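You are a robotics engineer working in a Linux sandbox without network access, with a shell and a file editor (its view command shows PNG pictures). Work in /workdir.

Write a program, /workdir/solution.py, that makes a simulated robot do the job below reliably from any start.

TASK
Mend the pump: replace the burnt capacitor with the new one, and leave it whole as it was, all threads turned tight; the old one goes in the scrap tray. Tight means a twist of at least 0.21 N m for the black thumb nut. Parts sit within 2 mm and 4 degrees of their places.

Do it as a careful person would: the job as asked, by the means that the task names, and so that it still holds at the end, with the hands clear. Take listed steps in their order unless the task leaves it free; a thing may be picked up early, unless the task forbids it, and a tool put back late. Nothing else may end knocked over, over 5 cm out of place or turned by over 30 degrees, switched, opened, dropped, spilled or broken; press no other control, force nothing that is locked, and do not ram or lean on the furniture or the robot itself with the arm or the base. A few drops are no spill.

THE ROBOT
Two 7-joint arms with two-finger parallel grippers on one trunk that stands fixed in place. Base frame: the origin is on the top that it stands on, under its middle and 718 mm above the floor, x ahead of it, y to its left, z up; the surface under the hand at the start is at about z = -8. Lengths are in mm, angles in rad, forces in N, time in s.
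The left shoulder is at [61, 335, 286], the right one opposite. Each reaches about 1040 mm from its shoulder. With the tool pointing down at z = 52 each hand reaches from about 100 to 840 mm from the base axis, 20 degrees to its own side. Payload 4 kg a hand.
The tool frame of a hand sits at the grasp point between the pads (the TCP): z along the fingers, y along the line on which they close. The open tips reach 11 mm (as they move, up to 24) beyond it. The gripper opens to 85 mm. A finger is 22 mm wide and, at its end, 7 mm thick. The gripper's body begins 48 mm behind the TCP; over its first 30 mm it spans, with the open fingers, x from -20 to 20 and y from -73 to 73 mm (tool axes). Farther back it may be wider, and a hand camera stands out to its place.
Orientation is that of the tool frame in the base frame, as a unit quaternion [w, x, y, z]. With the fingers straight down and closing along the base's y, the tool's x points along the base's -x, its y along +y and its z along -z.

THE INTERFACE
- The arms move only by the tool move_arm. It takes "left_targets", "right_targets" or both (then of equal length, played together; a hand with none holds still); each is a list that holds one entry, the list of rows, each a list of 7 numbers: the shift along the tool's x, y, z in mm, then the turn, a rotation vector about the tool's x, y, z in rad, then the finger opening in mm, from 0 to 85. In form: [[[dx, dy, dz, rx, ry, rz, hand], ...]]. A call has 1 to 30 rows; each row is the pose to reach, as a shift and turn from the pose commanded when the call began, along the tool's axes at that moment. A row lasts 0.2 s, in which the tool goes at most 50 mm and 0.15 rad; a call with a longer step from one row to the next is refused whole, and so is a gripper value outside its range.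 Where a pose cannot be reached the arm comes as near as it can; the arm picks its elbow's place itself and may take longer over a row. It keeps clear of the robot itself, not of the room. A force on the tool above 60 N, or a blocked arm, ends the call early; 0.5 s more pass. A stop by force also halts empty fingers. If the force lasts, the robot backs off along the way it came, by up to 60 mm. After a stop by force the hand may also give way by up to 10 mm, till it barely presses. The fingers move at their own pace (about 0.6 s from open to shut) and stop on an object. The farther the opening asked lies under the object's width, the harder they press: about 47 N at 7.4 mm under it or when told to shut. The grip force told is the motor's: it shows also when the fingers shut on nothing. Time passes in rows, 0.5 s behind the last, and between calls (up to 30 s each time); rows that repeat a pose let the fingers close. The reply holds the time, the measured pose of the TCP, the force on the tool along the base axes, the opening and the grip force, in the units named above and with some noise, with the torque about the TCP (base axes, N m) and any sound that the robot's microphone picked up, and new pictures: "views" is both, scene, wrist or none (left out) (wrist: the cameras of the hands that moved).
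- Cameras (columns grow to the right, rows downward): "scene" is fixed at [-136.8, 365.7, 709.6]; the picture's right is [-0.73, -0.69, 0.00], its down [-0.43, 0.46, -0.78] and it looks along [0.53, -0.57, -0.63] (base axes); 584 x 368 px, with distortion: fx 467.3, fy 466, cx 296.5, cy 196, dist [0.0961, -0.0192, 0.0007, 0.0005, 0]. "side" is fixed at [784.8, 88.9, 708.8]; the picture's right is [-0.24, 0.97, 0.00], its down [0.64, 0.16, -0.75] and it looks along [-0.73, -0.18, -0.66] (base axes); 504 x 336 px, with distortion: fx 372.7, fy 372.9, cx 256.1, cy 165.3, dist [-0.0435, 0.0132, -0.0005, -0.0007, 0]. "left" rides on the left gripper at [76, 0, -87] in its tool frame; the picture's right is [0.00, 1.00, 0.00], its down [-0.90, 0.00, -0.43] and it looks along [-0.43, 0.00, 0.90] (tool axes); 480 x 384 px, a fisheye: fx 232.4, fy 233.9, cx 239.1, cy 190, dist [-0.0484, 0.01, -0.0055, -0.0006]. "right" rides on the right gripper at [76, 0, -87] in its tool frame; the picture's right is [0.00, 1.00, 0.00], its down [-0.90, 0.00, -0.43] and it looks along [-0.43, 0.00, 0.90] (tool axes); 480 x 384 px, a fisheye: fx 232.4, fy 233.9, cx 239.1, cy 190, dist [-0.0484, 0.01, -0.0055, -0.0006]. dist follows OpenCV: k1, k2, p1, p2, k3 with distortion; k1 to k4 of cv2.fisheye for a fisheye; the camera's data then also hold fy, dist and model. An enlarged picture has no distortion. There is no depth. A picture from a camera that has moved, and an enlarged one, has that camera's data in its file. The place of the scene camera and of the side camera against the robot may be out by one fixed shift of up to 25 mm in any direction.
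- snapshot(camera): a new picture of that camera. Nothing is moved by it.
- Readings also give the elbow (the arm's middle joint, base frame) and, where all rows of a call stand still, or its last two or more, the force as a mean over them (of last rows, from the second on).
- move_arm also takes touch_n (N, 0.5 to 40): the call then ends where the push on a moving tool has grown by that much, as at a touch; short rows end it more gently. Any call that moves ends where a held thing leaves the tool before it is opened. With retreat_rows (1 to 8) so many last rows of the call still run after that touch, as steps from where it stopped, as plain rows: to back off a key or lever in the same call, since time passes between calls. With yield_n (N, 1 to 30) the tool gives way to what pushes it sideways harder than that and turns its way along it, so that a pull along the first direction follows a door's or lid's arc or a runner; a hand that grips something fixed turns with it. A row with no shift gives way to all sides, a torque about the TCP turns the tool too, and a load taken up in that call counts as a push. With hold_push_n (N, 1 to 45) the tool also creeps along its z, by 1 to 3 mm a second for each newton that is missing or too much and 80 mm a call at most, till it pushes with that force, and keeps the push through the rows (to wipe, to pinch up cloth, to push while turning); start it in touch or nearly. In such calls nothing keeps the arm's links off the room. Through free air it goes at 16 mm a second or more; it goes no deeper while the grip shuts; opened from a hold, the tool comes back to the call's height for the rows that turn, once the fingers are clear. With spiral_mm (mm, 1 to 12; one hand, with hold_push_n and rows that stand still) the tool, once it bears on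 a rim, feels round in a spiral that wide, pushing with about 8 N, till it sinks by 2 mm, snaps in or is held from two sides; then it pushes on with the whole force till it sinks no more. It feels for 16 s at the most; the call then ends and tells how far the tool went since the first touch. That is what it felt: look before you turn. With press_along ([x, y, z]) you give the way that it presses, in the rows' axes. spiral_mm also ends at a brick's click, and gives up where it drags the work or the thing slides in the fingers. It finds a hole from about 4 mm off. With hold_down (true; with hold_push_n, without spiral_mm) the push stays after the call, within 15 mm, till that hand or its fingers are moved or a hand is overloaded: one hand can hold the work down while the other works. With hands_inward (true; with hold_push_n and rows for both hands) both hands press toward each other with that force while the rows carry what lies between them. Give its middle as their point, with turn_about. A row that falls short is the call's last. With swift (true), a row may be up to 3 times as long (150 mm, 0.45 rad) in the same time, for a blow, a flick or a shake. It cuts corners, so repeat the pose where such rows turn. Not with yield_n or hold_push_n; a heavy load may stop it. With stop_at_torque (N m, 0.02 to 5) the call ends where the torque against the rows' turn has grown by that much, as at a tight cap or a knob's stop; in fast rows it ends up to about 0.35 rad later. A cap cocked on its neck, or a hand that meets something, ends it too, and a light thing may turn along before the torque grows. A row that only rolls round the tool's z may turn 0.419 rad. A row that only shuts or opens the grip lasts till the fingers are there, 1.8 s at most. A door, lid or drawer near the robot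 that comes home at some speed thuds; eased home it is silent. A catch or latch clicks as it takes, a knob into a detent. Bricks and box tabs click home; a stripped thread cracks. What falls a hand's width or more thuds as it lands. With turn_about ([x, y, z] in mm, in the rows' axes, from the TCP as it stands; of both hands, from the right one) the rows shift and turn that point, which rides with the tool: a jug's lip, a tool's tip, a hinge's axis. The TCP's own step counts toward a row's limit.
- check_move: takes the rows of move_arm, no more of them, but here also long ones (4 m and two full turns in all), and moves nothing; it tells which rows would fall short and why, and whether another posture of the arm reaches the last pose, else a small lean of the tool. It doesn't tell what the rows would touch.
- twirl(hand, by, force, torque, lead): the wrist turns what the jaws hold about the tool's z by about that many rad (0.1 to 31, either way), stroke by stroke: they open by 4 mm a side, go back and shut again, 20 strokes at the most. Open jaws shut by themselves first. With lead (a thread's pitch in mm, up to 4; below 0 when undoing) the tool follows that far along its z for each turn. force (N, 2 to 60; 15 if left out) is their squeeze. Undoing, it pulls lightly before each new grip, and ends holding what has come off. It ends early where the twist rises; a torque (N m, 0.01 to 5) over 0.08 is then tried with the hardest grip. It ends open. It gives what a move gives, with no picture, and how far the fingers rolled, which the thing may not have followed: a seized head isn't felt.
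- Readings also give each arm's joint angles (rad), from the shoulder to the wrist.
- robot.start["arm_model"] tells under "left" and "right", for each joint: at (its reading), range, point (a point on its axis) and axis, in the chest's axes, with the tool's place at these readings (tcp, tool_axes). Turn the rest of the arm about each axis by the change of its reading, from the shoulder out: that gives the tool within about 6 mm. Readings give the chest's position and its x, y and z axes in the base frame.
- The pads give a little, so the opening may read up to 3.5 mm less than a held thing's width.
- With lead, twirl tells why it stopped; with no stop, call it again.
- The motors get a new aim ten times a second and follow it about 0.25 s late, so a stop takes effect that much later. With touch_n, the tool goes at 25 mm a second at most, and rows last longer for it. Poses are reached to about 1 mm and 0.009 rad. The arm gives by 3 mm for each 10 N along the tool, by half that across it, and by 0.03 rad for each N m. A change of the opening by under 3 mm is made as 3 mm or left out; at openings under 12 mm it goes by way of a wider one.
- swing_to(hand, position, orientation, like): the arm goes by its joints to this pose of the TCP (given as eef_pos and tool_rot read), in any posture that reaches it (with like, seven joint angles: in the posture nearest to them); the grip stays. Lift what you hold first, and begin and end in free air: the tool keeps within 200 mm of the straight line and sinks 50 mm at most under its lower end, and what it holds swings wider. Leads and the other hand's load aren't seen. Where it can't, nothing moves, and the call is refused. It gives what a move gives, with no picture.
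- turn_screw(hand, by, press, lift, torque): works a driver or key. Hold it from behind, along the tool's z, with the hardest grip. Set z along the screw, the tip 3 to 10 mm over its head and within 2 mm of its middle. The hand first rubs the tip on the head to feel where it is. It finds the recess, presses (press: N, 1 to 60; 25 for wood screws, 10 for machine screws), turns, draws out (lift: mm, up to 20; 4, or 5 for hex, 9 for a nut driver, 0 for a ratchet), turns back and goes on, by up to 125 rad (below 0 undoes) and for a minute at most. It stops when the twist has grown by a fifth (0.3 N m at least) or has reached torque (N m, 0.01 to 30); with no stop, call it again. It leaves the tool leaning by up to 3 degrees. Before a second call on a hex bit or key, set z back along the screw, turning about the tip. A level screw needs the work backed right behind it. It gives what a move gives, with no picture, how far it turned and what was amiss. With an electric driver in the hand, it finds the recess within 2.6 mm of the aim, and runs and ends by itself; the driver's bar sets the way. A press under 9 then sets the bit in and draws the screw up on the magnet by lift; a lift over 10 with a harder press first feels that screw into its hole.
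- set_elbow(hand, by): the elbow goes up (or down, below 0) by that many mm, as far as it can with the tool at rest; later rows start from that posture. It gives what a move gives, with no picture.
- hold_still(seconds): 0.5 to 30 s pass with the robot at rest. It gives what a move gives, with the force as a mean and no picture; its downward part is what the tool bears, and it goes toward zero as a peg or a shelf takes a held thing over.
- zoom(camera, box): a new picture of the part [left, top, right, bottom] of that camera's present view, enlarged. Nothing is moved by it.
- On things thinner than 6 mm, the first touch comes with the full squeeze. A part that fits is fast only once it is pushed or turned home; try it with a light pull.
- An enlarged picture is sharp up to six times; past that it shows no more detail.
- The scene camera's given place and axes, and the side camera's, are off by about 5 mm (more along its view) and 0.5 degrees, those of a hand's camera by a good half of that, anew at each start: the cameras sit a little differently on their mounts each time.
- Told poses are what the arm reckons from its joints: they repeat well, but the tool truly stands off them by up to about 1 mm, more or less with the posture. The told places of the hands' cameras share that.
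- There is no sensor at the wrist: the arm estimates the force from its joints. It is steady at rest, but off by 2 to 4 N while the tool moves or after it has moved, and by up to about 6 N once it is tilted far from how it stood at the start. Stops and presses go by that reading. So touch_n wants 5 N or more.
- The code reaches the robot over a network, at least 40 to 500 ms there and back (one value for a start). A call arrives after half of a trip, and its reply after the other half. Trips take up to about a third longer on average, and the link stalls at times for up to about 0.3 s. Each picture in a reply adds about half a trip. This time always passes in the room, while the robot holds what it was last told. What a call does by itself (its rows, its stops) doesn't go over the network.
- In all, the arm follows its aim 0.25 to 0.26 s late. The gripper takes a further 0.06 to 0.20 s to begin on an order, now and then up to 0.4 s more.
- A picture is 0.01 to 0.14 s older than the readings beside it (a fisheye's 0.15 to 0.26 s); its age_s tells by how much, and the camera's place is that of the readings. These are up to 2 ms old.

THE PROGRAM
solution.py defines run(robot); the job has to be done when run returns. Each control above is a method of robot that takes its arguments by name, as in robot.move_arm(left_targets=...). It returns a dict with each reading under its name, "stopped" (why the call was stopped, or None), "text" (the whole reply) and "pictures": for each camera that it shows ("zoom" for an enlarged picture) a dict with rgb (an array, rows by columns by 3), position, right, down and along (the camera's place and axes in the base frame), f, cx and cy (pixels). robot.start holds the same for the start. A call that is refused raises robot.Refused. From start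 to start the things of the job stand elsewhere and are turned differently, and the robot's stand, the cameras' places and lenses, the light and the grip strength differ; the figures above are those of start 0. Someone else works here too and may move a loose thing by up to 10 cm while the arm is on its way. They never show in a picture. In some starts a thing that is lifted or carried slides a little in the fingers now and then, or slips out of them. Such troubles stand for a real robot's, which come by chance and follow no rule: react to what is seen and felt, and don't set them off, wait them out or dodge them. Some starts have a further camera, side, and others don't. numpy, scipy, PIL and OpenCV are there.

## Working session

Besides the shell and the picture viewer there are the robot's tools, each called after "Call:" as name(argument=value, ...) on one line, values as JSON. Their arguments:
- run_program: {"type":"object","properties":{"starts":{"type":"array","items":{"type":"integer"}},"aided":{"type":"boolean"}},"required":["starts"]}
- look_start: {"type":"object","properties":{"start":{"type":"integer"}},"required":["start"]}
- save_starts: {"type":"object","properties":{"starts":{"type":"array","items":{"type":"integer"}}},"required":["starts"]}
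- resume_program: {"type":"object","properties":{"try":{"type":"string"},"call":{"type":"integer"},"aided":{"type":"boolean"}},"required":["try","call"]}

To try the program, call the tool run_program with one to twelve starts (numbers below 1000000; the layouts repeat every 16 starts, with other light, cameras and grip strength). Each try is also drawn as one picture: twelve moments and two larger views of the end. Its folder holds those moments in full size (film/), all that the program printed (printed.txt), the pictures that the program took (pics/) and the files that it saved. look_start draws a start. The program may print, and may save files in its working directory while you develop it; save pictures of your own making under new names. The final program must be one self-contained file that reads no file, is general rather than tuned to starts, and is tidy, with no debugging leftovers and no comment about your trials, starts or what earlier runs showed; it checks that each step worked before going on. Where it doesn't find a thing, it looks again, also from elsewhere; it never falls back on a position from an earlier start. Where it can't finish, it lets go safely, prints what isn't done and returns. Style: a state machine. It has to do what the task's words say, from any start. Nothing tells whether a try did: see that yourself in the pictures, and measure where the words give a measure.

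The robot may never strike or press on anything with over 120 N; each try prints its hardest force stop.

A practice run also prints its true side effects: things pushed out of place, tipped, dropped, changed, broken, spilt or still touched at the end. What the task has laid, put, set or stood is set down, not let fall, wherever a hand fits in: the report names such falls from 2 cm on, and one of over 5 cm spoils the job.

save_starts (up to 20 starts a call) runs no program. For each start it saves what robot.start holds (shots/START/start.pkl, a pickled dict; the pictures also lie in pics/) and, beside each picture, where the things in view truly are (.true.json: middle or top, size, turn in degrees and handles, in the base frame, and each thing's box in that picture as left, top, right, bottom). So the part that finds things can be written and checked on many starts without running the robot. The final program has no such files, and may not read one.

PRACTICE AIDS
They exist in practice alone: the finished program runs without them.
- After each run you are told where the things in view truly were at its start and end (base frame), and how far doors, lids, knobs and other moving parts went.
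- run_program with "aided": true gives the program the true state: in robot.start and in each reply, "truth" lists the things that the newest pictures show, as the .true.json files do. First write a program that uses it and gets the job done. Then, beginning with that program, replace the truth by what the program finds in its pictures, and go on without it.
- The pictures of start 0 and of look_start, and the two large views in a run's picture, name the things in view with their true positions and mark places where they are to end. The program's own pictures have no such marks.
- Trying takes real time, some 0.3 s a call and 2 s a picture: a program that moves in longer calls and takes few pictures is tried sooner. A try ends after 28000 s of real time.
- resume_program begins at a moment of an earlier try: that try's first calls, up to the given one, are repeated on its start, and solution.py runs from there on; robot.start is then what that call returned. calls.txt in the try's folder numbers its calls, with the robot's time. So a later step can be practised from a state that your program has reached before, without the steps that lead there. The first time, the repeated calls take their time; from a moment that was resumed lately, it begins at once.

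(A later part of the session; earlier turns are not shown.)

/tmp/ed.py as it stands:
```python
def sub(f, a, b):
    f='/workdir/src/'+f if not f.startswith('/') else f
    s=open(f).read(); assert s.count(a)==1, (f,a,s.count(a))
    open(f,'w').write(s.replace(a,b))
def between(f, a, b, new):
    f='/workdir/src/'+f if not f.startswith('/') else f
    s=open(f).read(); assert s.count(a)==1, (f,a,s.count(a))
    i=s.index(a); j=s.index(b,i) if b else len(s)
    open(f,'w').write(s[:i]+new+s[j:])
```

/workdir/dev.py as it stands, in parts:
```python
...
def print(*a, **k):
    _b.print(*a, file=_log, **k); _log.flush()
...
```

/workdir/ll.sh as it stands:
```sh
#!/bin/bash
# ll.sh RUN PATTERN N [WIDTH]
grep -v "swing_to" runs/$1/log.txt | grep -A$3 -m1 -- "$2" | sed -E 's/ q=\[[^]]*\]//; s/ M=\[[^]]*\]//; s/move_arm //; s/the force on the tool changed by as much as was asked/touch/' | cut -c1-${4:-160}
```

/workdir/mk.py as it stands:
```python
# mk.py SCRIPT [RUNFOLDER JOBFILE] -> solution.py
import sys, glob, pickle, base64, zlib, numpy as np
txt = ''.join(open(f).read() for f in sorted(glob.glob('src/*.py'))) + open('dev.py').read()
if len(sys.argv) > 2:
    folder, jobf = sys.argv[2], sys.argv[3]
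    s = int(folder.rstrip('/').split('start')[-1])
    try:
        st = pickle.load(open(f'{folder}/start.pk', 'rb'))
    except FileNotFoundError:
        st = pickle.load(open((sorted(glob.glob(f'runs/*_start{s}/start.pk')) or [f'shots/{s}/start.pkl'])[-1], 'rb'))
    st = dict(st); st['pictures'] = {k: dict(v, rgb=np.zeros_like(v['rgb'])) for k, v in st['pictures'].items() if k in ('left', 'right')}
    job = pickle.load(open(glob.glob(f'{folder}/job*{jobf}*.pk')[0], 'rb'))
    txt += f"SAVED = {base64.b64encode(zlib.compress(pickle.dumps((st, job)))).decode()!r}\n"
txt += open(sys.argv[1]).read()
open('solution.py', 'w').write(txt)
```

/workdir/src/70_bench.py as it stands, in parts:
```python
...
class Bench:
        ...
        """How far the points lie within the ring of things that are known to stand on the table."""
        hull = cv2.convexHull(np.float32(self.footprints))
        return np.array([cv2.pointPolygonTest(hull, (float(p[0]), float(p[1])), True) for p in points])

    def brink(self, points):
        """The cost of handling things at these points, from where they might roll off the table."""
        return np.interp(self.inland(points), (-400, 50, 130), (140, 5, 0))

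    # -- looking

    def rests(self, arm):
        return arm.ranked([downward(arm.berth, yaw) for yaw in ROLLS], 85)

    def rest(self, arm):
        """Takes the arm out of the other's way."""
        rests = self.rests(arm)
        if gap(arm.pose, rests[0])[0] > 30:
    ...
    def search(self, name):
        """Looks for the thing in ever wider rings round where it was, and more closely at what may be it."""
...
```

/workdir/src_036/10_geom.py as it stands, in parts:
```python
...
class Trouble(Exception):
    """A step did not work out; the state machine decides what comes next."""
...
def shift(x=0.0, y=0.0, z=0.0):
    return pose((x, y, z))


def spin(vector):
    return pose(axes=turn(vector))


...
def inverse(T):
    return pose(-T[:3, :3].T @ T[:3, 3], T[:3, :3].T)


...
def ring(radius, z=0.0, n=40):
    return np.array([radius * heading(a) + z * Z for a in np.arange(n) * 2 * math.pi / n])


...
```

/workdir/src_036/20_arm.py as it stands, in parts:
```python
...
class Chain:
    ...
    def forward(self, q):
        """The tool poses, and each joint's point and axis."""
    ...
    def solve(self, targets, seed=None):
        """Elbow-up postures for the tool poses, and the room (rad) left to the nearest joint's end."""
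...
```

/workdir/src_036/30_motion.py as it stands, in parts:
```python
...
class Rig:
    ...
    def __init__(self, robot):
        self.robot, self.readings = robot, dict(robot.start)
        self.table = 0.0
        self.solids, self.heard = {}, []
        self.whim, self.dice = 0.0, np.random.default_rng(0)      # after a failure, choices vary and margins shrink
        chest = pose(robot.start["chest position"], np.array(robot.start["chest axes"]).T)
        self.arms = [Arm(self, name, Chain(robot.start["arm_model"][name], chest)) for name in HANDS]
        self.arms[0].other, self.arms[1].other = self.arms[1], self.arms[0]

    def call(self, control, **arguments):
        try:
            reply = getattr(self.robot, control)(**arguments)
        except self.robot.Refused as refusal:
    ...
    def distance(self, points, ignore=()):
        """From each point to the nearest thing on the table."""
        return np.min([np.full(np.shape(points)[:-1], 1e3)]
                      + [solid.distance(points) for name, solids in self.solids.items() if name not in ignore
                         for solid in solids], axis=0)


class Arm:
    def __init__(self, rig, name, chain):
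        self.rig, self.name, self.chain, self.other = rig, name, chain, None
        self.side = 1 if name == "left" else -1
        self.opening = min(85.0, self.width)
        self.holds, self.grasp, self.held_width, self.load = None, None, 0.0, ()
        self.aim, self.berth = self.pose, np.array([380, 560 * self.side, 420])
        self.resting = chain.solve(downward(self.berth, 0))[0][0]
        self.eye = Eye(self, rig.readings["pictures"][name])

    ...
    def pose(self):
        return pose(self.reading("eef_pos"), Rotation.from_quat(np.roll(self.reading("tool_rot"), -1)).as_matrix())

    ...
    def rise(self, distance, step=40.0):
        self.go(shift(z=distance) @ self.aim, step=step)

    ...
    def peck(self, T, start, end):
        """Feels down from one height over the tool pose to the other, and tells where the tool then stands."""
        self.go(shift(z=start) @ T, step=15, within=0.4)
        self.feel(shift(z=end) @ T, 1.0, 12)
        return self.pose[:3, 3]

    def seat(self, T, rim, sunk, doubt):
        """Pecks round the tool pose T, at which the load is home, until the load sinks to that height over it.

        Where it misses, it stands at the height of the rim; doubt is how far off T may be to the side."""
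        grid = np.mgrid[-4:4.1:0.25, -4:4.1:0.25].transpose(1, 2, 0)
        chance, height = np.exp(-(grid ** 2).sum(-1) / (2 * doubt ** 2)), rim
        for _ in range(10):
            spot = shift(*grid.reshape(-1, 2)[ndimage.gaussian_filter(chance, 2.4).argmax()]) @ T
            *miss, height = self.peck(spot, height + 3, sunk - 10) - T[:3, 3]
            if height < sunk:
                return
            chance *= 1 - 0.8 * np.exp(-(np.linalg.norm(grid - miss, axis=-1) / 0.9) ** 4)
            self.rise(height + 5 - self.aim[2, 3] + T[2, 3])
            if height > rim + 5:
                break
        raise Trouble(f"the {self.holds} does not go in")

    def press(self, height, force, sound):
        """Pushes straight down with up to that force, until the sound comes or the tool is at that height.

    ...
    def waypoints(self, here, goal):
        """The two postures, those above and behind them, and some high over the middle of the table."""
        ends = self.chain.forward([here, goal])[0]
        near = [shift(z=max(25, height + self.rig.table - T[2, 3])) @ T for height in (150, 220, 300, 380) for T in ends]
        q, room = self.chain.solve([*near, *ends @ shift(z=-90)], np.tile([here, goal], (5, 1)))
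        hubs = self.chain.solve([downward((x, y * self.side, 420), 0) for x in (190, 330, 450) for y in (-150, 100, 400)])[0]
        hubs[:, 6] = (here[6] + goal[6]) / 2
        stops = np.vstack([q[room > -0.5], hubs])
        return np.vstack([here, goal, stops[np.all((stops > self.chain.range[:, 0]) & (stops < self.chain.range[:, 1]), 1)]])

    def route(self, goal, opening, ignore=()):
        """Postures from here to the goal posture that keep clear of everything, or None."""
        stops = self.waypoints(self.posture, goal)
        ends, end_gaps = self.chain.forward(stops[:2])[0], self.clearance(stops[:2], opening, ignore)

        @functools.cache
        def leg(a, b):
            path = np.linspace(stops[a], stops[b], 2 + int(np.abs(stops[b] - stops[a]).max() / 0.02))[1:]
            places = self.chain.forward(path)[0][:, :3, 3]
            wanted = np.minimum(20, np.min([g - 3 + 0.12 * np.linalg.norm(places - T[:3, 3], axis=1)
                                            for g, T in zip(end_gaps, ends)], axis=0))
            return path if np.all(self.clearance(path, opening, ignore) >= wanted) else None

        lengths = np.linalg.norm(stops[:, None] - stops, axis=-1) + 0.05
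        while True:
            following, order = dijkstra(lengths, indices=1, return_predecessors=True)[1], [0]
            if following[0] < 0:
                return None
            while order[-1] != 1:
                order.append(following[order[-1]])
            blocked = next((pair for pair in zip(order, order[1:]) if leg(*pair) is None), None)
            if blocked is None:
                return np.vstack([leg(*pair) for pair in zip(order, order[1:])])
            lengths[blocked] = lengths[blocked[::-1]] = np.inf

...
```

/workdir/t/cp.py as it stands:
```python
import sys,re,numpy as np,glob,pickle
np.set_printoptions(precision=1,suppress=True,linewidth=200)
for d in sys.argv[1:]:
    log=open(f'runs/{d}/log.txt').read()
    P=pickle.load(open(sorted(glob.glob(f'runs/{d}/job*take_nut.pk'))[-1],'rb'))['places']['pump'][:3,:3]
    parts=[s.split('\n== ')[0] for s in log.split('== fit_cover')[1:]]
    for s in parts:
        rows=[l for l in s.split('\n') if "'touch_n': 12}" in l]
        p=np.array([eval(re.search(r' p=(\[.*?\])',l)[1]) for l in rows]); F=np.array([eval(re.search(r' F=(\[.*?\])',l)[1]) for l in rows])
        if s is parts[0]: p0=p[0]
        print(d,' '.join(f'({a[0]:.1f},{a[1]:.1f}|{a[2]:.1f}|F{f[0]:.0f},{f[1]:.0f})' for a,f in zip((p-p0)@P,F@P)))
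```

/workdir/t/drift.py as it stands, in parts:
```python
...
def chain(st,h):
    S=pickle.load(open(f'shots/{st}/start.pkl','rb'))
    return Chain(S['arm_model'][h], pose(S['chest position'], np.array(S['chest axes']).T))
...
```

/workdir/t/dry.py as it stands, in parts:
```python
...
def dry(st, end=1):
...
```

```bash
cd /workdir && cat > t/cq.py <<'EOF'
import sys,re,numpy as np,glob
one=[]
for d in sorted(glob.glob('runs/02[2-9]_*')+glob.glob('runs/0[3-9]*')):
    try: log=open(f'{d}/log.txt').read()
    except FileNotFoundError: continue
    for s in [s.split('\n== ')[0] for s in log.split('== fit_cover')[1:]]:
        z=lambda key:[eval(re.search(r' p=(\[.*?\])',l)[1])[2] for l in s.split('\n') if key in l]
        m,p=z("'touch_n': 9}"),z("'touch_n': 12}")
        if not p: continue
        h=np.round(np.array(p)-m[-1]+18,1); dz=re.search(r'fit cover 1 found \S+ moved \[(.*?)\]',s)
        dz=float(dz[1].split()[2]) if dz else 0
        if len(h)==1: one.append((float(h[0]),dz))
        else: print(d[5:],h,dz,'TROUBLE' in s)
print(' '.join(f'{a}/{b}' for a,b in sorted(one)))
EOF
python3 t/cq.py
```

```text
022_start51 [7.2 7.2 7.1 7.  7.2 7.1 7.  7.1 7.  7.1] 0.34 True
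022_start59 [ 4.6  5.2  4.2  5.2  5.2  5.4  5.3  5.4  5.1 -0.6] 1.29 False
023_start66 [ 3.1 -1.7] 2.65 False
031_start91 [5.8 5.6 5.9 6.1 6.  6.1 6.6 5.8 5.5 5.8] -0.13 True
038_start105 [ 4.7 -0.4] 0.88 False
038_start113 [5.6 5.5 5.6 5.3 5.6 0. ] 0.17 False
038_start114 [ 4.   4.6  4.3  4.5  5.4  4.7 -0.1] 0.42 False
039_start125 [12.2 12.  12.1  6.3  9.   8.2  7.6  7.8  8.7  7.2] 1.01 True
039_start125 [10.4 -1.1] -0.06 False
039_start132 [3.9 4.2 4.8 3.9 3.9 4.  3.9 3.8 4.2 3.8] -0.12 True
-1.6/-0.52 -1.4/-0.02 -1.3/0.11 -1.1/2.29 -0.8/0.16 -0.7/-0.54 -0.7/0.61 -0.7/1.23 -0.6/-0.35 -0.6/-0.23 -0.6/3.14 -0.5/0.14 -0.4/0.12 -0.4/0.24 -0.4/7.28 -0.3/-0.86 -0.3/-0.33 -0.3/0.03 -0.3/0.24 -0.3/0.64 -0.3/0.79 -0.3/4.47 -0.2/-0.88 -0.2/-0.64 -0.2/0.41 -0.1/-0.26 -0.1/0.13 -0.1/0.24 -0.1/0.28 -0.1/0.31 -0.1/0.73 -0.1/1.22 0.0/-0.28 0.0/-0.23 0.0/-0.03 0.0/0.86 0.0/1.1 0.1/-0.18 0.1/-0.11 0.1/-0.03 0.1/0.21 0.1/0.72 0.1/0.75 0.1/0.9 0.2/0.03 0.2/0.21 0.2/0.41 0.3/-0.72 0.3/-0.37 0.3/-0.35 0.3/0.15 0.3/0.57 0.4/1.01 0.5/0.2 0.5/0.54 0.5/0.76 0.5/0.93 0.5/3.4 0.6/0.39 0.6/0.53 0.6/6.31 0.6/11.7 0.7/1.16 0.9/1.19 1.0/0.22 1.0/0.24 1.0/1.75 1.4/-1.48 1.4/-1.28 1.4/0.64 1.6/0.28 1.7/4.75 2.7/-2.85
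```

```bash
cd /workdir && ./ll.sh 039_start125 "== press_home" 16 120 | tail -11; for d in runs/03[789]_*; do awk '/== press_home/{f=1} /== take_cover/{f=0} f' $d/log.txt | grep -o "F=\[[^]]*\]" | tr -d 'F=[],' | awk '{if($3>m)m=$3} END{if(m)printf "%.0f ", m}'; done
```

```text
  #251 left n=27 {'touch_n': 12} t=709.1 p=[244.7, 57.8, 202.2] F=[0.1, -0.1, 2.8] w=0.0/33.3 stopped in row 18 (left ha
  #252 left n=4  t=710.5 p=[245.0, 57.7, 202.2] F=[-0.9, 0.4, 13.2] w=0.0/32.7 
  #253 left n=4  t=711.9 p=[245.6, 56.9, 202.1] F=[-0.8, 2.7, 24.8] w=0.0/32.8 
  #254 left n=4  t=713.2 p=[244.9, 57.3, 197.5] F=[0.4, -0.1, 2.5] w=0.0/32.9 heard: snap | stops so far: 1, the hardest
  #255 left n=1  t=714.0 p=[244.9, 57.4, 197.5] F=[0.5, -0.2, 1.7] w=0.0/32.3 stops so far: 1, the hardest at 60 N
  #256 left n=2  t=715.2 p=[244.7, 58.1, 243.0] F=[-0.4, -0.4, 0.4] w=0.0/32.8 stops so far: 1, the hardest at 60 N
== take_cover #256 t=715.2 main=left size=0.987 table=1.3 cpu=102
  #257 left n=10  t=717.9 p=[323.6, -98.1, 136.0] F=[0.1, -0.8, 1.5] w=0.0/31.7 stops so far: 1, the hardest at 60 N
  picture v258_take_cover_zl
  #259 left n=1  t=719.4 p=[321.8, -102.9, 104.4] F=[1.5, -0.3, 0.8] w=68.8/0.1 stops so far: 1, the hardest at 60 N
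  #260 left n=1  t=720.2 p=[321.8, -102.9, 104.6] F=[1.5, -0.3, 0.9] w=68.8/0.1 stops so far: 1, the hardest at 60 N
31 34 41 24 26 27 30 33 34 35 22 23 34 26 23 25 25 23 32 32 25 28 18 25 
```

```bash
cd /workdir && for f in $(grep -l "hardest at" runs/0*/log.txt); do echo "$f $(grep -o 'hardest at [0-9]* N' $f | tail -1) $(awk '/^==/{s=$2} /hardest at/{print s; exit}' $f)"; done; cat > /tmp/e.py <<'EOF'
from ed import *
between('30_motion.py','''        grid = np.mgrid[-4:4.1:0.25''','''        raise Trouble(f"the {self.holds} does not go in")''','''        grid = np.mgrid[-4:4.1:0.25, -4:4.1:0.25].transpose(1, 2, 0)
        chance, height = np.exp(-(grid ** 2).sum(-1) / (2 * doubt ** 2)), rim
        for twist in (0, 0, 0.02, -0.02) * 3:
            spot = shift(*grid.reshape(-1, 2)[ndimage.gaussian_filter(chance, 2.4).argmax()]) @ T
            spot, before = spot @ self.grasp @ spin(twist * Z) @ inverse(self.grasp), height
            *miss, height = self.peck(spot, before + 3, sunk - 10) - T[:3, 3]
            if height < sunk:
                return
            if height < before - 4:
                chance = np.exp(-((grid - miss) ** 2).sum(-1) / (2 * doubt ** 2))
            chance *= 1 - 0.8 * np.exp(-(np.linalg.norm(grid - miss, axis=-1) / 0.9) ** 4)
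            self.rise(height + 5 - self.aim[2, 3] + T[2, 3])
            if height > rim + 5:
                break
''')
sub('30_motion.py','''doubt is how far off T may be to the side."""''','''doubt is how far off T may be to the side.
        Where it sinks part of the way, the search begins anew."""''')
EOF
PYTHONPATH=. python3 /tmp/e.py; ls runs/039_start132/job*fit_cover* runs/038_start113/job*fit_cover* runs/039_start125/job*fit_cover* runs/038_start114/job*fit_cover*
```

```text
runs/016_start30/log.txt hardest at 60 N press_home
runs/039_start125/log.txt hardest at 60 N press_home
runs/038_start113/job270_fit_cover.pk
runs/038_start114/job240_fit_cover.pk
runs/039_start125/job266_fit_cover.pk
runs/039_start125/job323_fit_cover.pk
runs/039_start132/job283_fit_cover.pk
runs/039_start132/job345_fit_cover.pk
```

```bash
cd /workdir && python3 mk.py go.py runs/039_start132 283_fit_cover
```

```text
(no output)
```

Call:
resume_program(try="039_start132", call=283, aided=true)

```text
start 132: the program ran to its end; ended at 2927 s after 664 calls; force stops 0; side effects: pump nut on the floor; picture: runs/040_start132/film.png
truly, at the start (base frame, mm): blue water pump middle [204.0, 372.0, 95.0], turned 72.0 degrees; grey terminal cover middle [199.0, 359.0, 156.0], turned 72.0 degrees; new capacitor middle [16.0, 66.0, 6.0], turned 69.0 degrees; black thumb nut middle [207.0, 384.0, 200.0], turned 72.0 degrees; scrap tray top [118.0, 634.0, -6.0], turned 63.0 degrees
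truly, at the end (base frame, mm): blue water pump middle [204.0, 372.0, 95.0], turned 72.0 degrees; grey terminal cover middle [200.0, 359.0, 156.0], turned 72.0 degrees; new capacitor middle [195.0, 340.0, 149.0], turned -108.0 degrees; black thumb nut middle [610.0, 1282.0, -704.0], turned 41.0 degrees; burnt capacitor middle [123.0, 640.0, 10.0], turned -27.0 degrees; scrap tray top [118.0, 634.0, -6.0], turned 63.0 degrees
truly, parts that move: red side cutters handle turns from 0 (shut) to 38 (open) degrees: -0 at the start, -0 to -0 on the way, -0 at the end
fit_cover#68: the cover does not go in
start_nut#99: the nut slipped out of the left hand
recover#159: the nut is not where it was
recover#229: the nut is not where it was
recover#293: the nut is not where it was
recover#368: the nut is not where it was
recover#429: the nut is not where it was
recover#514: the nut is not where it was
recover#586: the nut is not where it was
recover#662: the nut is not where it was
END give_up 2926.9 left
```

```bash
cd /workdir && python3 mk.py go.py runs/039_start125 266_fit_cover
```

```text
(no output)
```

Call:
resume_program(try="039_start125", call=266, aided=true)

```text
start 125: the program ran to its end; ended at 1165 s after 173 calls; force stops 1, the hardest at 60 N; side effects: none; picture: runs/041_start125/film.png
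truly, at the start (base frame, mm): blue water pump middle [234.0, 30.0, 95.0], turned -110.0 degrees; grey terminal cover middle [239.0, 42.0, 150.0], turned -110.0 degrees; new capacitor middle [207.0, 297.0, 13.0], turned 86.0 degrees; black thumb nut middle [231.0, 20.0, 190.0], turned -110.0 degrees; scrap tray top [288.0, -216.0, 3.0], turned -97.0 degrees; water pump leaflet middle [476.0, 34.0, 125.0], turned -84.0 degrees; spares block middle [202.0, 224.0, 9.0], turned -97.0 degrees
truly, at the end (base frame, mm): blue water pump middle [235.0, 29.0, 95.0], turned -109.0 degrees; grey terminal cover middle [238.0, 41.0, 150.0], turned -109.0 degrees; new capacitor middle [245.0, 58.0, 143.0], turned 70.0 degrees; black thumb nut middle [231.0, 19.0, 190.0], turned -45.0 degrees; burnt capacitor middle [304.0, -216.0, 18.0], turned 149.0 degrees; scrap tray top [289.0, -215.0, 3.0], turned -97.0 degrees
truly, parts that move: orange side cutters handle turns from 0 (shut) to 38 (open) degrees: 0 at the start, 0 to 0 on the way, 0 at the end
fit_cover#66: the cover does not go in
END finish 1165.2 left
```

```bash
cd /workdir && python3 t/cq.py | grep "^04"; python3 t/cp.py 040_start132 041_start125
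```

```text
040_start132 [5.  5.1 5.4 4.9 5.3 4.7 4.4 3.8 4.2 4.9 3.7 4. ] -0.09 True
041_start125 [11.6  9.8 11.2  5.7  4.8  5.8  4.   5.6  6.4  5.9  5.7  6. ] 0.65 True
041_start125 [10.6 10.5 10.2  4.  -1.3] 0.05 False
040_start132 (0.0,0.0|0.0|F-1,4) (0.2,0.4|0.1|F-2,5) (-0.2,-0.2|0.4|F-1,2) (0.4,0.3|-0.1|F-3,1) (0.4,-0.6|0.3|F-2,5) (-0.3,0.2|-0.3|F1,4) (-0.3,0.3|-0.6|F-0,2) (-0.6,0.1|-1.2|F-1,5) (-0.1,-0.6|-0.8|F-1,2) (1.0,0.3|-0.1|F-4,2) (-0.1,0.6|-1.3|F-1,3) (-1.0,-0.1|-1.0|F0,5)
040_start132 (-0.4,-0.7|-1.2|F-1,1)
041_start125 (0.0,0.0|0.0|F0,0) (-1.9,-0.8|-1.8|F0,1) (-0.3,-0.9|-0.4|F1,0) (-1.9,0.6|-5.9|F1,1) (-2.5,0.8|-6.8|F-2,-1) (-1.9,0.3|-5.8|F0,1) (-2.7,0.5|-7.6|F1,-0) (-1.8,0.8|-6.0|F1,-0) (-1.0,0.4|-5.2|F-2,-0) (-1.5,1.0|-5.7|F0,1) (-1.1,-1.7|-5.9|F-0,0) (-1.8,-0.1|-5.6|F0,0)
041_start125 (0.5,-1.1|-0.8|F-0,-0) (1.1,-1.4|-0.9|F1,2) (0.2,-2.3|-1.2|F0,1) (-1.2,-0.8|-7.4|F0,0) (-2.1,-0.7|-12.7|F-3,2)
```

```bash
cd /workdir && cat > /tmp/e.py <<'EOF'
from ed import *
sub('30_motion.py','''        for twist in (0, 0, 0.02, -0.02) * 3:
            spot = shift(*grid.reshape(-1, 2)[ndimage.gaussian_filter(chance, 2.4).argmax()]) @ T
            spot, before = spot @ self.grasp @ spin(twist * Z) @ inverse(self.grasp), height
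''','''        for _ in range(10):
            spot, before = shift(*grid.reshape(-1, 2)[ndimage.gaussian_filter(chance, 2.4).argmax()]) @ T, height
''')
EOF
PYTHONPATH=. python3 /tmp/e.py; for r in 040_start132 039_start132; do ./ll.sh $r "== take_nut" 30 150 | grep -v "picture\|fit nut" | sed -n 5,20p; done; ./ll.sh 040_start132 "== recover" 24 150 | grep -v picture | awk '!(/fit cover/&&p){print} {p=/fit cover/}'
```

```text
  #93 left n=1  t=945.8 p=[180.1, -8.8, 67.6] F=[-0.4, 0.4, 1.0] w=41.6/0.0 
  #94 left n=2  t=946.9 p=[176.5, -8.2, 66.0] F=[0.1, -0.3, 1.2] w=41.6/0.1 
  #95 left n=10 {'touch_n': 10.0} t=949.7 p=[176.7, -8.3, 15.8] F=[0.0, 0.2, 1.9] w=41.6/0.0 
  #96 left n=1  t=951.3 p=[176.9, -8.3, 16.2] F=[0.2, -0.1, 2.1] w=31.9/47.2 
  #97 left n=4  t=952.9 p=[177.0, -8.6, 66.2] F=[-0.1, -0.5, 0.1] w=31.9/47.0 
   place nut [176.71  -8.02  -9.92] x [ 0.84 -0.54 -0.  ] z [ 0. -0.  1.]
== start_nut #97 t=952.9 main=left size=1.093 table=-10.7 cpu=21
  #98 left n=10  t=955.7 p=[270.2, 104.9, 156.4] F=[0.0, -1.0, -0.1] w=31.9/46.8 
  #99 left n=9  t=957.7 p=[284.7, 192.3, 204.0] F=[-0.5, -2.0, 0.1] w=0.0/37.7 heard: thud | stopped in row 7 (left hand): the held thing left the too
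!! TROUBLE start_nut the nut slipped out of the left hand ['start_nut', 'see_cover', 'peer', 'travel', 'play']
start_nut: the nut slipped out of the left hand
== recover #99 t=957.7 main=left size=1.093 table=-10.7 cpu=21
  #100 left n=12  t=961.9 p=[380.5, 560.5, 419.6] F=[-0.1, -1.0, 0.4] w=0.0/38.1 heard: thud, thud, thud, thud
  #101 right n=12  t=965.9 p=[515.5, -153.1, 289.2] F=[1.5, -0.9, 1.1] w=85.1/0.0 
  #102 right n=11  t=968.8 p=[251.2, 171.4, 165.7] F=[1.1, -0.2, 1.0] w=85.1/0.0 
  #104 right n=5  t=972.2 p=[326.1, 191.3, 165.8] F=[0.4, 0.4, 1.2] w=85.1/0.1 
  #365 left n=1  t=932.4 p=[177.7, -8.3, 66.4] F=[-0.3, -0.8, -0.3] w=41.6/0.1 
  #366 left n=2  t=933.6 p=[177.0, -7.9, 66.5] F=[-0.1, -0.5, 0.1] w=41.6/0.1 
  #367 left n=11 {'touch_n': 10.0} t=936.5 p=[176.2, -8.3, 16.1] F=[-0.9, -1.6, 1.7] w=41.6/0.0 
  #368 left n=1  t=938.2 p=[176.2, -8.6, 16.2] F=[-1.1, -1.6, 2.0] w=31.9/46.7 
  #369 left n=4  t=939.8 p=[176.0, -8.9, 67.1] F=[0.0, -0.1, 0.5] w=31.9/46.9 
   place nut [176.62  -8.19  -9.89] x [ 0.84 -0.54 -0.  ] z [0. 0. 1.]
== start_nut #369 t=939.8 main=left size=1.093 table=-10.7 cpu=116
  #370 left n=10  t=942.6 p=[272.3, 107.1, 158.6] F=[1.2, -0.8, 0.4] w=31.9/46.8 
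  #371 left n=9  t=944.8 p=[285.7, 196.6, 206.0] F=[0.3, -0.3, 0.8] w=0.0/34.0 heard: thud | stopped in row 7 (left hand): the held thing left the too
!! TROUBLE start_nut the nut slipped out of the left hand ['start_nut', 'see_cover', 'peer', 'travel', 'play']
start_nut: the nut slipped out of the left hand
== recover #371 t=944.8 main=left size=1.093 table=-10.7 cpu=116
  #372 left n=12  t=948.4 p=[378.8, 560.2, 420.2] F=[-0.5, -0.1, 1.0] w=0.0/33.7 
  #373 right n=12  t=951.7 p=[517.6, -150.5, 289.0] F=[2.0, 0.0, 0.6] w=85.1/0.1 
  #374 right n=12  t=955.6 p=[252.7, 175.8, 166.0] F=[1.4, 0.6, 1.6] w=85.1/0.1 
  #376 right n=3  t=958.1 p=[220.2, 144.5, 75.9] F=[-0.2, -0.2, 2.4] w=85.1/0.1 
== recover #68 t=895.6 main=left size=1.093 table=-10.7 cpu=6
  #69 left n=5  t=897.5 p=[206.4, 369.9, 211.0] F=[-1.6, -0.5, -1.0] w=61.6/23.9 
  #70 left n=5  t=899.3 p=[206.0, 370.2, 236.6] F=[-0.9, -0.8, -0.5] w=61.6/23.2 
  #71 left n=5  t=901.0 p=[205.4, 369.8, 261.4] F=[-1.3, -1.1, -0.7] w=61.6/23.6 
  #72 left n=5  t=902.8 p=[205.3, 369.4, 286.0] F=[-1.4, -0.9, -0.7] w=61.6/23.3 
    fit cover 1 found 0.58 moved [ 1.9  -0.16  3.28] turned [ 0.04 -0.93  0.35]
== fit_cover #73 t=902.8 main=left size=1.093 table=-10.7 cpu=11
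  #74 left n=2  t=908.5 p=[211.1, 388.9, 296.4] F=[-1.7, -1.9, 0.4] w=61.6/23.7 
    fit board 1 found 0.66 moved [ 0.14 -0.7   0.06] turned [-0.    0.   -0.01]
  #76 left n=2  t=910.4 p=[206.4, 368.9, 285.2] F=[-0.3, -0.5, 1.1] w=61.6/23.5 
    fit cover 1 found 0.72 moved [-0.14  0.02 -0.55] turned [-0.06  0.01  0.39]
```

```bash
cd /workdir && cat src/10_geom.py | sed -n 1,146p; grep -n "footprints\|inland\|brink" src/*.py dev.py fake*.py off.py t/r1.py t/dry.py | cut -c1-150
```

```text
import collections
import contextlib
import copy
import functools
import itertools
import math

import cv2
import numpy as np
from scipy import ndimage
from scipy.optimize import least_squares
from scipy.sparse.csgraph import dijkstra
from scipy.spatial.transform import Rotation
from scipy.stats import qmc

HANDS = ("left", "right")
X, Y, Z = np.eye(3)


class Trouble(Exception):
    """A step did not work out; the state machine decides what comes next."""


class Barred(Trouble):
    """An arm cannot get where it is needed."""


class Missing(Trouble):
    def __init__(self, name):
        super().__init__(f"the {name} is not where it was")
        self.name = name


# ---------------------------------------------------------------- geometry

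def unit(v):
    v = np.asarray(v, float)
    return v / (np.linalg.norm(v, axis=-1, keepdims=True) + 1e-12)


def turn(vector):
    return Rotation.from_rotvec(vector).as_matrix()


def turn_vector(matrix):
    return Rotation.from_matrix(matrix).as_rotvec()


def quaternion(T):
    return np.roll(Rotation.from_matrix(T[:3, :3]).as_quat(), 1).tolist()


def wrap(angle, period=2 * math.pi):
    return (angle + period / 2) % period - period / 2


def heading(angle):
    return np.array([math.cos(angle), math.sin(angle), 0.0])


def bearing(v):
    return math.atan2(v[1], v[0])


def pose(position=(0, 0, 0), axes=np.eye(3)):
    T = np.eye(4)
    T[:3, :3], T[:3, 3] = axes, position
    return T


def shift(x=0.0, y=0.0, z=0.0):
    return pose((x, y, z))


def spin(vector):
    return pose(axes=turn(vector))


def frame(position, z, x):
    """The pose with this z axis whose x axis is as near to x as can be."""
    z = unit(z)
    y = unit(np.cross(z, x))
    return pose(position, np.column_stack([np.cross(y, z), y, z]))


def upright(position, yaw):
    return frame(position, Z, heading(yaw))


def downward(position, yaw):
    """A tool pose with the fingers down and the camera on the side that yaw names."""
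    return frame(position, -Z, heading(yaw))


def inverse(T):
    return pose(-T[:3, :3].T @ T[:3, 3], T[:3, :3].T)


def apply(T, points):
    return np.asarray(points, float) @ T[:3, :3].T + T[:3, 3]


def nudged(T, step):
    """T moved by a shift and a rotation vector along its own axes."""
    return T @ pose(step[:3], turn(step[3:6]))


def gap(A, B):
    """The distance and the angle between two poses."""
    return np.linalg.norm(A[:3, 3] - B[:3, 3]), np.linalg.norm(turn_vector(A[:3, :3].T @ B[:3, :3]))


def line(A, B, step=40.0, angle=0.13):
    """The poses after A on the straight way to B."""
    D = inverse(A) @ B
    whole = np.r_[D[:3, 3], turn_vector(D[:3, :3])]
    n = max(1, math.ceil(np.linalg.norm(whole[:3]) / step), math.ceil(np.linalg.norm(whole[3:]) / angle))
    return [nudged(A, whole * i / n) for i in range(1, n + 1)]


def ring(radius, z=0.0, n=40):
    return np.array([radius * heading(a) + z * Z for a in np.arange(n) * 2 * math.pi / n])


def oblong(middle, length, width):
    return middle + np.array([(-1, -1, 0), (1, -1, 0), (1, 1, 0), (-1, 1, 0)]) * (length / 2, width / 2, 0)


class Solid:
    """A box (three half sizes) or a cylinder along z (radius, half length)."""

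    def __init__(self, T, *half):
        self.to_own, self.half = inverse(T), np.array(half, float)

    def distance(self, points):
        p = np.abs(apply(self.to_own, points))
        if len(self.half) == 2:
            p = np.stack([np.hypot(p[..., 0], p[..., 1]), p[..., 2]], -1)
        p = p - self.half
        return np.linalg.norm(np.maximum(p, 0), axis=-1) + np.minimum(p.max(-1), 0)


def rod(a, b, radius):
    a, b = np.array(a, float), np.array(b, float)
    return Solid(frame((a + b) / 2, b - a, [0.6, 0.7, 0.1]), radius, np.linalg.norm(b - a) / 2)

src/70_bench.py:24:        self.footprints = [point[:2] for foot in (0 * X, *(arm.chain.shoulder for arm in self.rig.arms))
src/70_bench.py:69:    def inland(self, points):
src/70_bench.py:71:        hull = cv2.convexHull(np.float32(self.footprints))
src/70_bench.py:74:    def brink(self, points):
src/70_bench.py:76:        return np.interp(self.inland(points), (-400, 50, 130), (140, 5, 0))
src/70_bench.py:295:        spots = spots[self.inland(spots) > -10]
src/70_bench.py:297:        costs = 0.04 * np.linalg.norm(spots - near, axis=1) + 0.3 * np.clip(90 - room, 0, None) + self.brink(spots)
src/80_job.py:127:            self.footprints += list(apply(leaflet, list(itertools.product((-180, 180), (0,), (0, 280))))[:, :2])
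src/80_job.py:131:                self.footprints += list((self.middle(name) + ring(LOOKS[name].width / 2, n=8))[:, :2])
src/80_job.py:147:                    self.footprints += list(apply(cover, oblong(-10 * X, 220, 108))[:, :2])
src/80_job.py:410:        for place, cost in zip(places, self.brink(places) + 0.15 * places[:, 2]):
dev.py:55:    d = dict(size=job.size, places=job.places, footprints=job.footprints, table=job.rig.table, solids={k: [(s.to_own, s.half) for s in v] fo
dev.py:66:    job.size, job.places, job.footprints, rig.table = d['size'], d['places'], d['footprints'], d['table']
fake.py:75:    job.footprints += [apply(job.places['pump'], [u, v, 0])[:2] for u in (-75, 75) for v in (-54, 54)]
fake.py:77:        if m in t: job.note(n, upright([*t[m]['centre'][:2], z], math.radians(t[m]['yaw']))); job.footprints.append(t[m]['centre'][:2])
fake.py:82:        job.footprints += [apply(L, [u, -90, 0])[:2] for u in (-195, 195)]
fake.py:83:    k = t['new capacitor']; job.footprints.append(k['centre'][:2])
fake2.py:13:    job.footprints += list(apply(job.places['pump'], oblong(-10 * X, 220, 108))[:, :2])
fake2.py:17:        if n == 'leaflet': T = T @ shift(y=-94) @ spin(-LEAFLET_LEAN * X); job.footprints += list(apply(T, list(itertools.product((-180, 1
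fake2.py:18:        else: job.footprints += list(apply(T, ring(40, n=8))[:, :2])
fake2.py:20:    k = t['new capacitor']; job.footprints.append(k['centre'][:2])
t/r1.py:7:    job.size,job.places,job.footprints,job.rig.table=d['size'],d['places'],d['footprints'],d['table']
```

```bash
cd /workdir && cat > /tmp/e.py <<'EOF'
from ed import *
import re
sub('70_bench.py','''        self.footprints = [point[:2] for foot in (0 * X, *(arm.chain.shoulder for arm in self.rig.arms))
                           for point in foot + ring(50, n=8)]
''','')
between('70_bench.py','    def inland(self, points):','    # -- looking','')
sub('30_motion.py','''self.arms[1], self.arms[0]

''','''self.arms[1], self.arms[0]
        self.footprints = [point[:2] for foot in (0 * X, *(arm.chain.shoulder for arm in self.arms))
                           for point in foot + ring(50, n=8)]

''')
sub('30_motion.py','''                         for solid in solids], axis=0)

''','''                         for solid in solids], axis=0)

    def inland(self, points):
        """How far the points lie within the ring of things that are known to stand on the table."""
        hull = cv2.convexHull(np.float32(self.footprints))
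        return np.array([cv2.pointPolygonTest(hull, (float(p[0]), float(p[1])), True) for p in points])

    def brink(self, points):
        """The cost of handling things at these points, from where they might roll off the table."""
        return np.interp(self.inland(points), (-400, 50, 130), (140, 5, 0))

''')
for f in ('src/70_bench.py','src/80_job.py'):
    s=open(f).read(); s=re.sub(r'self\.(footprints|inland|brink)',r'self.rig.\1',s); open(f,'w').write(s)
for f in ('dev.py','fake.py','fake2.py','t/r1.py'):
    s=open(f).read(); s=s.replace('job.footprints','job.rig.footprints'); open(f,'w').write(s)
between('30_motion.py','''        """The two postures, those above and behind them''','''        hubs = self.chain.solve(''','''        """The two postures, those above and behind them, and some high over the middle of the table; for a load
        also some along the straight way, at the height of either end."""
        seeds = np.linspace(here, goal, 7)
        between = self.chain.forward(seeds)[0]
        ends = between[[0, -1]]
        near = [shift(z=max(25, height + self.rig.table - T[2, 3])) @ T for height in (150, 220, 300, 380) for T in ends]
        wanted = list(zip([*near, *ends @ shift(z=-90)], itertools.cycle((here, goal))))
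        for place, T, seed in list(zip(np.linspace(*ends[:, :2, 3], 7), between, seeds))[1:-1] if self.holds else ():
            wanted += [(pose((*place, height), T[:3, :3]), seed) for height in ends[:, 2, 3]]
        q, room = self.chain.solve(*zip(*wanted))
''')
sub('30_motion.py','''that keep clear of everything, or None."""
''','''that keep clear of everything, or None.

        A load is carried low and away from the table's edges."""
''')
sub('30_motion.py','''axis=-1) + 0.05
''','''axis=-1) + 0.05
        if self.holds:
            marks = self.chain.forward(np.linspace(stops[:, None], stops, 5).reshape(-1, 7))[0][:, :3, 3]
            perils = (np.abs(marks[:, 2] - self.rig.table) + 30) * (self.rig.brink(marks) + 15)
            lengths *= perils.reshape(5, len(stops), -1).mean(0)
''')
EOF
PYTHONPATH=. python3 /tmp/e.py; cat > t/dp.py <<'EOF'
import sys; sys.path.insert(0,'/workdir/t'); args=sys.argv[1:]; sys.argv=sys.argv[:1]
from dry import *
way=Arm.way
def w(s,*a,**k):
    T,path=way(s,*a,**k)
    p=s.chain.forward(path)[0][:,:3,3]
    if s.holds and np.linalg.norm(p[0]-p[-1])>100:
        print('  ',s.holds,' '.join('%.0f,%.0f,%.0f'%tuple(x) for x in p[np.linspace(0,len(p)-1,7).astype(int)]))
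    return T,path
Arm.way=w
for a in args: dry(int(a))
EOF
OMP_NUM_THREADS=1 python3 t/dp.py 4 8 0 3 | cut -c1-200
```

```text
   nut 207,381,241 205,330,241 203,281,241 213,222,206 215,165,135 187,124,61 177,-6,61
   cover 202,368,276 202,434,298 172,474,221 132,492,155 96,485,101 68,506,91 32,537,91
   old 195,348,272 193,381,285 175,437,273 157,490,243 146,537,195 122,577,143 85,692,143
   new 31,93,55 49,102,52 71,112,50 93,122,49 116,131,51 138,140,54 160,148,60
   new 164,139,60 158,105,56 149,65,46 140,41,46 135,28,52 139,25,60 134,2,187
   new 121,31,216 182,178,213 172,258,225 180,303,244 215,354,279 222,433,313 208,438,241
   cover 42,535,132 82,500,131 125,464,137 144,457,179 164,442,230 177,423,277 209,389,296
   nut 178,-4,61 188,38,60 193,79,60 219,122,87 257,183,148 261,254,208 225,319,264
4 1 left {'r': 8, 'l': 8} 391 18s nut [177.  -6.] cover [ 49. 547.] press [ -6. -16.] z[ 0.4  0.9 -0.4] RELAY right 64 to [158. 151.   1.] meet [118.  27. 217.]
   nut 133,24,239 138,-12,241 143,-47,240 148,-82,232 154,-122,184 159,-155,130 162,-182,70
   cover 126,-3,267 90,-52,259 59,-106,222 26,-148,181 -19,-186,128 -52,-213,99 -78,-242,99
   old 128,-14,268 99,11,267 72,38,267 45,64,260 14,84,223 -12,111,190 -27,136,143
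   new -11,-108,76 5,-103,216 137,-39,189 217,64,167 233,162,151 205,232,142 157,211,67
   new 156,200,75 153,155,180 182,73,175 187,-0,173 173,-55,181 151,-88,196 134,-98,186
   new 116,-68,214 113,-56,250 100,-29,274 124,-8,282 152,15,282 149,35,286 126,38,303
   cover -70,-238,144 -16,-204,185 32,-160,218 77,-101,248 106,-43,266 125,18,276 135,88,278
   nut 160,-179,78 152,-164,111 142,-142,149 134,-123,178 124,-95,211 116,-72,235 107,-40,262
8 1 left {'r': 8, 'l': 8} 353 16s nut [ 162. -182.] cover [ -66. -221.] press [ -5. -15.] z[ 0.4  0.9 -0.4] RELAY left 60 to [150. 212.   9.] meet [116. -68. 211.]
   nut 284,-46,216 261,-19,216 229,10,216 201,51,193 168,95,154 126,131,110 78,159,63
   cover 277,-31,243 245,-42,243 221,-44,215 201,-46,178 180,-53,145 159,-64,115 138,-81,90
   old 278,-12,254 299,-35,258 330,-78,233 351,-126,208 362,-175,185 364,-224,164 355,-277,142
   new 275,116,71 275,116,204 342,-3,182 356,-121,160 323,-222,143 265,-279,135 221,-254,61
   new 222,-242,65 247,-225,82 277,-206,103 305,-188,123 341,-164,146 373,-138,166 410,-102,188
   new 408,-142,198 373,-117,194 345,-103,190 333,-97,190 335,-89,197 316,-74,245 297,-61,245
   cover 142,-80,128 168,-76,153 197,-77,186 221,-84,217 245,-99,255 271,-104,261 303,-111,260
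   nut 84,155,63 123,129,69 166,113,112 211,85,160 244,53,201 271,16,240 310,-12,240
0 1 right {'l': 8, 'r': 8} 324 18s nut [ 78. 159.] cover [ 138. -103.] press [14.  6.] z[-0.  -0.7 -0.7] RELAY right 55 to [ 213. -253.    1.] meet [ 410. -144.  198.]
   nut 131,-18,228 164,-38,228 191,-60,201 209,-74,174 232,-88,137 250,-96,106 273,-103,65
   cover 136,8,255 164,4,255 198,-3,242 225,-13,206 252,-18,170 278,-18,132 303,-13,93
   old 136,21,258 150,-14,255 163,-49,242 176,-83,224 189,-116,203 202,-146,179 218,-179,145
   new 299,233,77 312,201,94 326,172,117 346,139,143 368,103,165 391,58,182 410,-4,191
   new 406,42,199 340,17,200 281,13,198 241,25,196 225,41,197 177,45,219 130,45,254
   cover 297,-11,137 275,-3,162 246,11,190 219,28,215 198,44,233 173,67,253 149,93,269
   nut 272,-102,65 245,-86,67 220,-79,133 192,-61,196 165,-34,251 138,-19,252 113,-1,251
3 1 left {'r': 8, 'l': 8} 311 9s nut [ 273. -103.] cover [303. -37.] press [-7. 13.] z[-0.3 -0.8 -0.5] meet [410.  45. 199.]
```

```bash
cd /workdir && cat > /tmp/e.py <<'EOF'
from ed import *
sub('30_motion.py','(np.abs(marks[:, 2] - self.rig.table) + 30) *','np.maximum(marks[:, 2] - self.rig.table - 40, 20) *')
EOF
PYTHONPATH=. python3 /tmp/e.py; export OMP_NUM_THREADS=1; (python3 t/dry.py 0 1 2 3 5 6 7 > /tmp/d1.txt 2>&1 &) ; python3 t/dp.py 4 8 | cut -c1-120;  python3 t/dry.py 9 10 11 12 13 14 15 | cut -c1-70; cut -c1-70 /tmp/d1.txt; grep -c TROUBLE /tmp/d1.txt; python3 mk.py go.py
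```

```text
   nut 207,381,241 205,330,241 203,281,241 213,222,206 215,165,135 187,124,61 177,-6,61
   cover 202,368,276 202,434,298 172,474,221 132,492,155 96,485,101 68,506,91 32,537,91
   old 195,348,272 193,381,285 175,437,273 157,490,243 146,537,195 122,577,143 85,692,143
   new 31,93,55 49,102,52 71,112,50 93,122,49 116,131,51 138,140,54 160,148,60
   new 164,139,60 158,105,56 149,65,46 140,41,46 135,28,52 139,25,60 134,2,187
   new 121,31,216 182,178,213 172,258,225 180,303,244 215,354,279 222,433,313 208,438,241
   cover 42,535,132 82,500,131 125,464,137 144,457,179 164,442,230 177,423,277 209,389,296
   nut 178,-4,61 188,38,60 193,79,60 219,122,87 257,183,148 261,254,208 225,319,264
4 1 left {'r': 8, 'l': 8} 391 19s nut [177.  -6.] cover [ 49. 547.] press [ -6. -16.] z[ 0.4  0.9 -0.4] RELAY right 64 t
   nut 133,24,239 138,-12,241 143,-47,240 148,-82,232 154,-122,184 159,-155,130 162,-182,70
   cover 126,-3,267 90,-52,259 59,-106,222 26,-148,181 -19,-186,128 -52,-213,99 -78,-242,99
   old 128,-14,268 99,11,267 72,38,267 45,64,260 14,84,223 -12,111,190 -27,136,143
   new -11,-108,76 5,-103,216 137,-39,189 217,64,167 233,162,151 205,232,142 157,211,67
   new 156,200,75 153,155,180 182,73,175 187,-0,173 173,-55,181 151,-88,196 134,-98,186
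   new 116,-68,214 113,-56,250 100,-29,274 124,-8,282 152,15,282 149,35,286 126,38,303
   cover -75,-238,138 -52,-204,139 -12,-162,169 35,-108,217 73,-45,253 98,25,276 135,88,278
   nut 160,-179,78 152,-164,111 142,-142,149 134,-123,178 124,-95,211 116,-72,235 107,-40,262
8 1 left {'r': 8, 'l': 8} 353 17s nut [ 162. -182.] cover [ -66. -221.] press [ -5. -15.] z[ 0.4  0.9 -0.4] RELAY left 6
9 1 left {'r': 8, 'l': 8} 310 12s nut [ 311. -144.] cover [  30. -164.
10 1 left {'r': 8, 'l': 8} 285 25s nut [ 136. -146.] cover [  26. -187
11 1 left {'r': 8, 'l': 8} 333 15s nut [ 204. -276.] cover [ 342. -196
12 1 left {'r': 8, 'l': 8} 301 13s nut [ 325. -146.] cover [  43. -166
13 1 left {'r': 8, 'l': 8} 287 27s nut [ 141. -160.] cover [ 341. -112
14 1 left {'r': 8, 'l': 8} 299 11s nut [  78. -154.] cover [306. -85.]
15 1 left {'r': 8, 'l': 8} 285 12s nut [ 116. -136.] cover [ 168. -226
0 1 right {'l': 8, 'r': 8} 324 19s nut [ 78. 159.] cover [ 138. -103.]
1 1 right {'l': 8, 'r': 8} 332 18s nut [ 44. 151.] cover [ 344. -111.]
2 1 left {'r': 8, 'l': 8} 306 25s nut [ 142. -114.] cover [152. -35.] 
3 1 left {'r': 8, 'l': 8} 311 10s nut [ 273. -103.] cover [303. -37.] 
5 1 left {'r': 8, 'l': 8} 290 10s nut [ 307. -149.] cover [  17. -191.
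6 1 right {'l': 8, 'r': 8} 322 15s nut [ 26. 140.] cover [245. -82.] p
7 1 left {'r': 8, 'l': 8} 286 20s nut [ 176. -192.] cover [ 116. -126.
0
```

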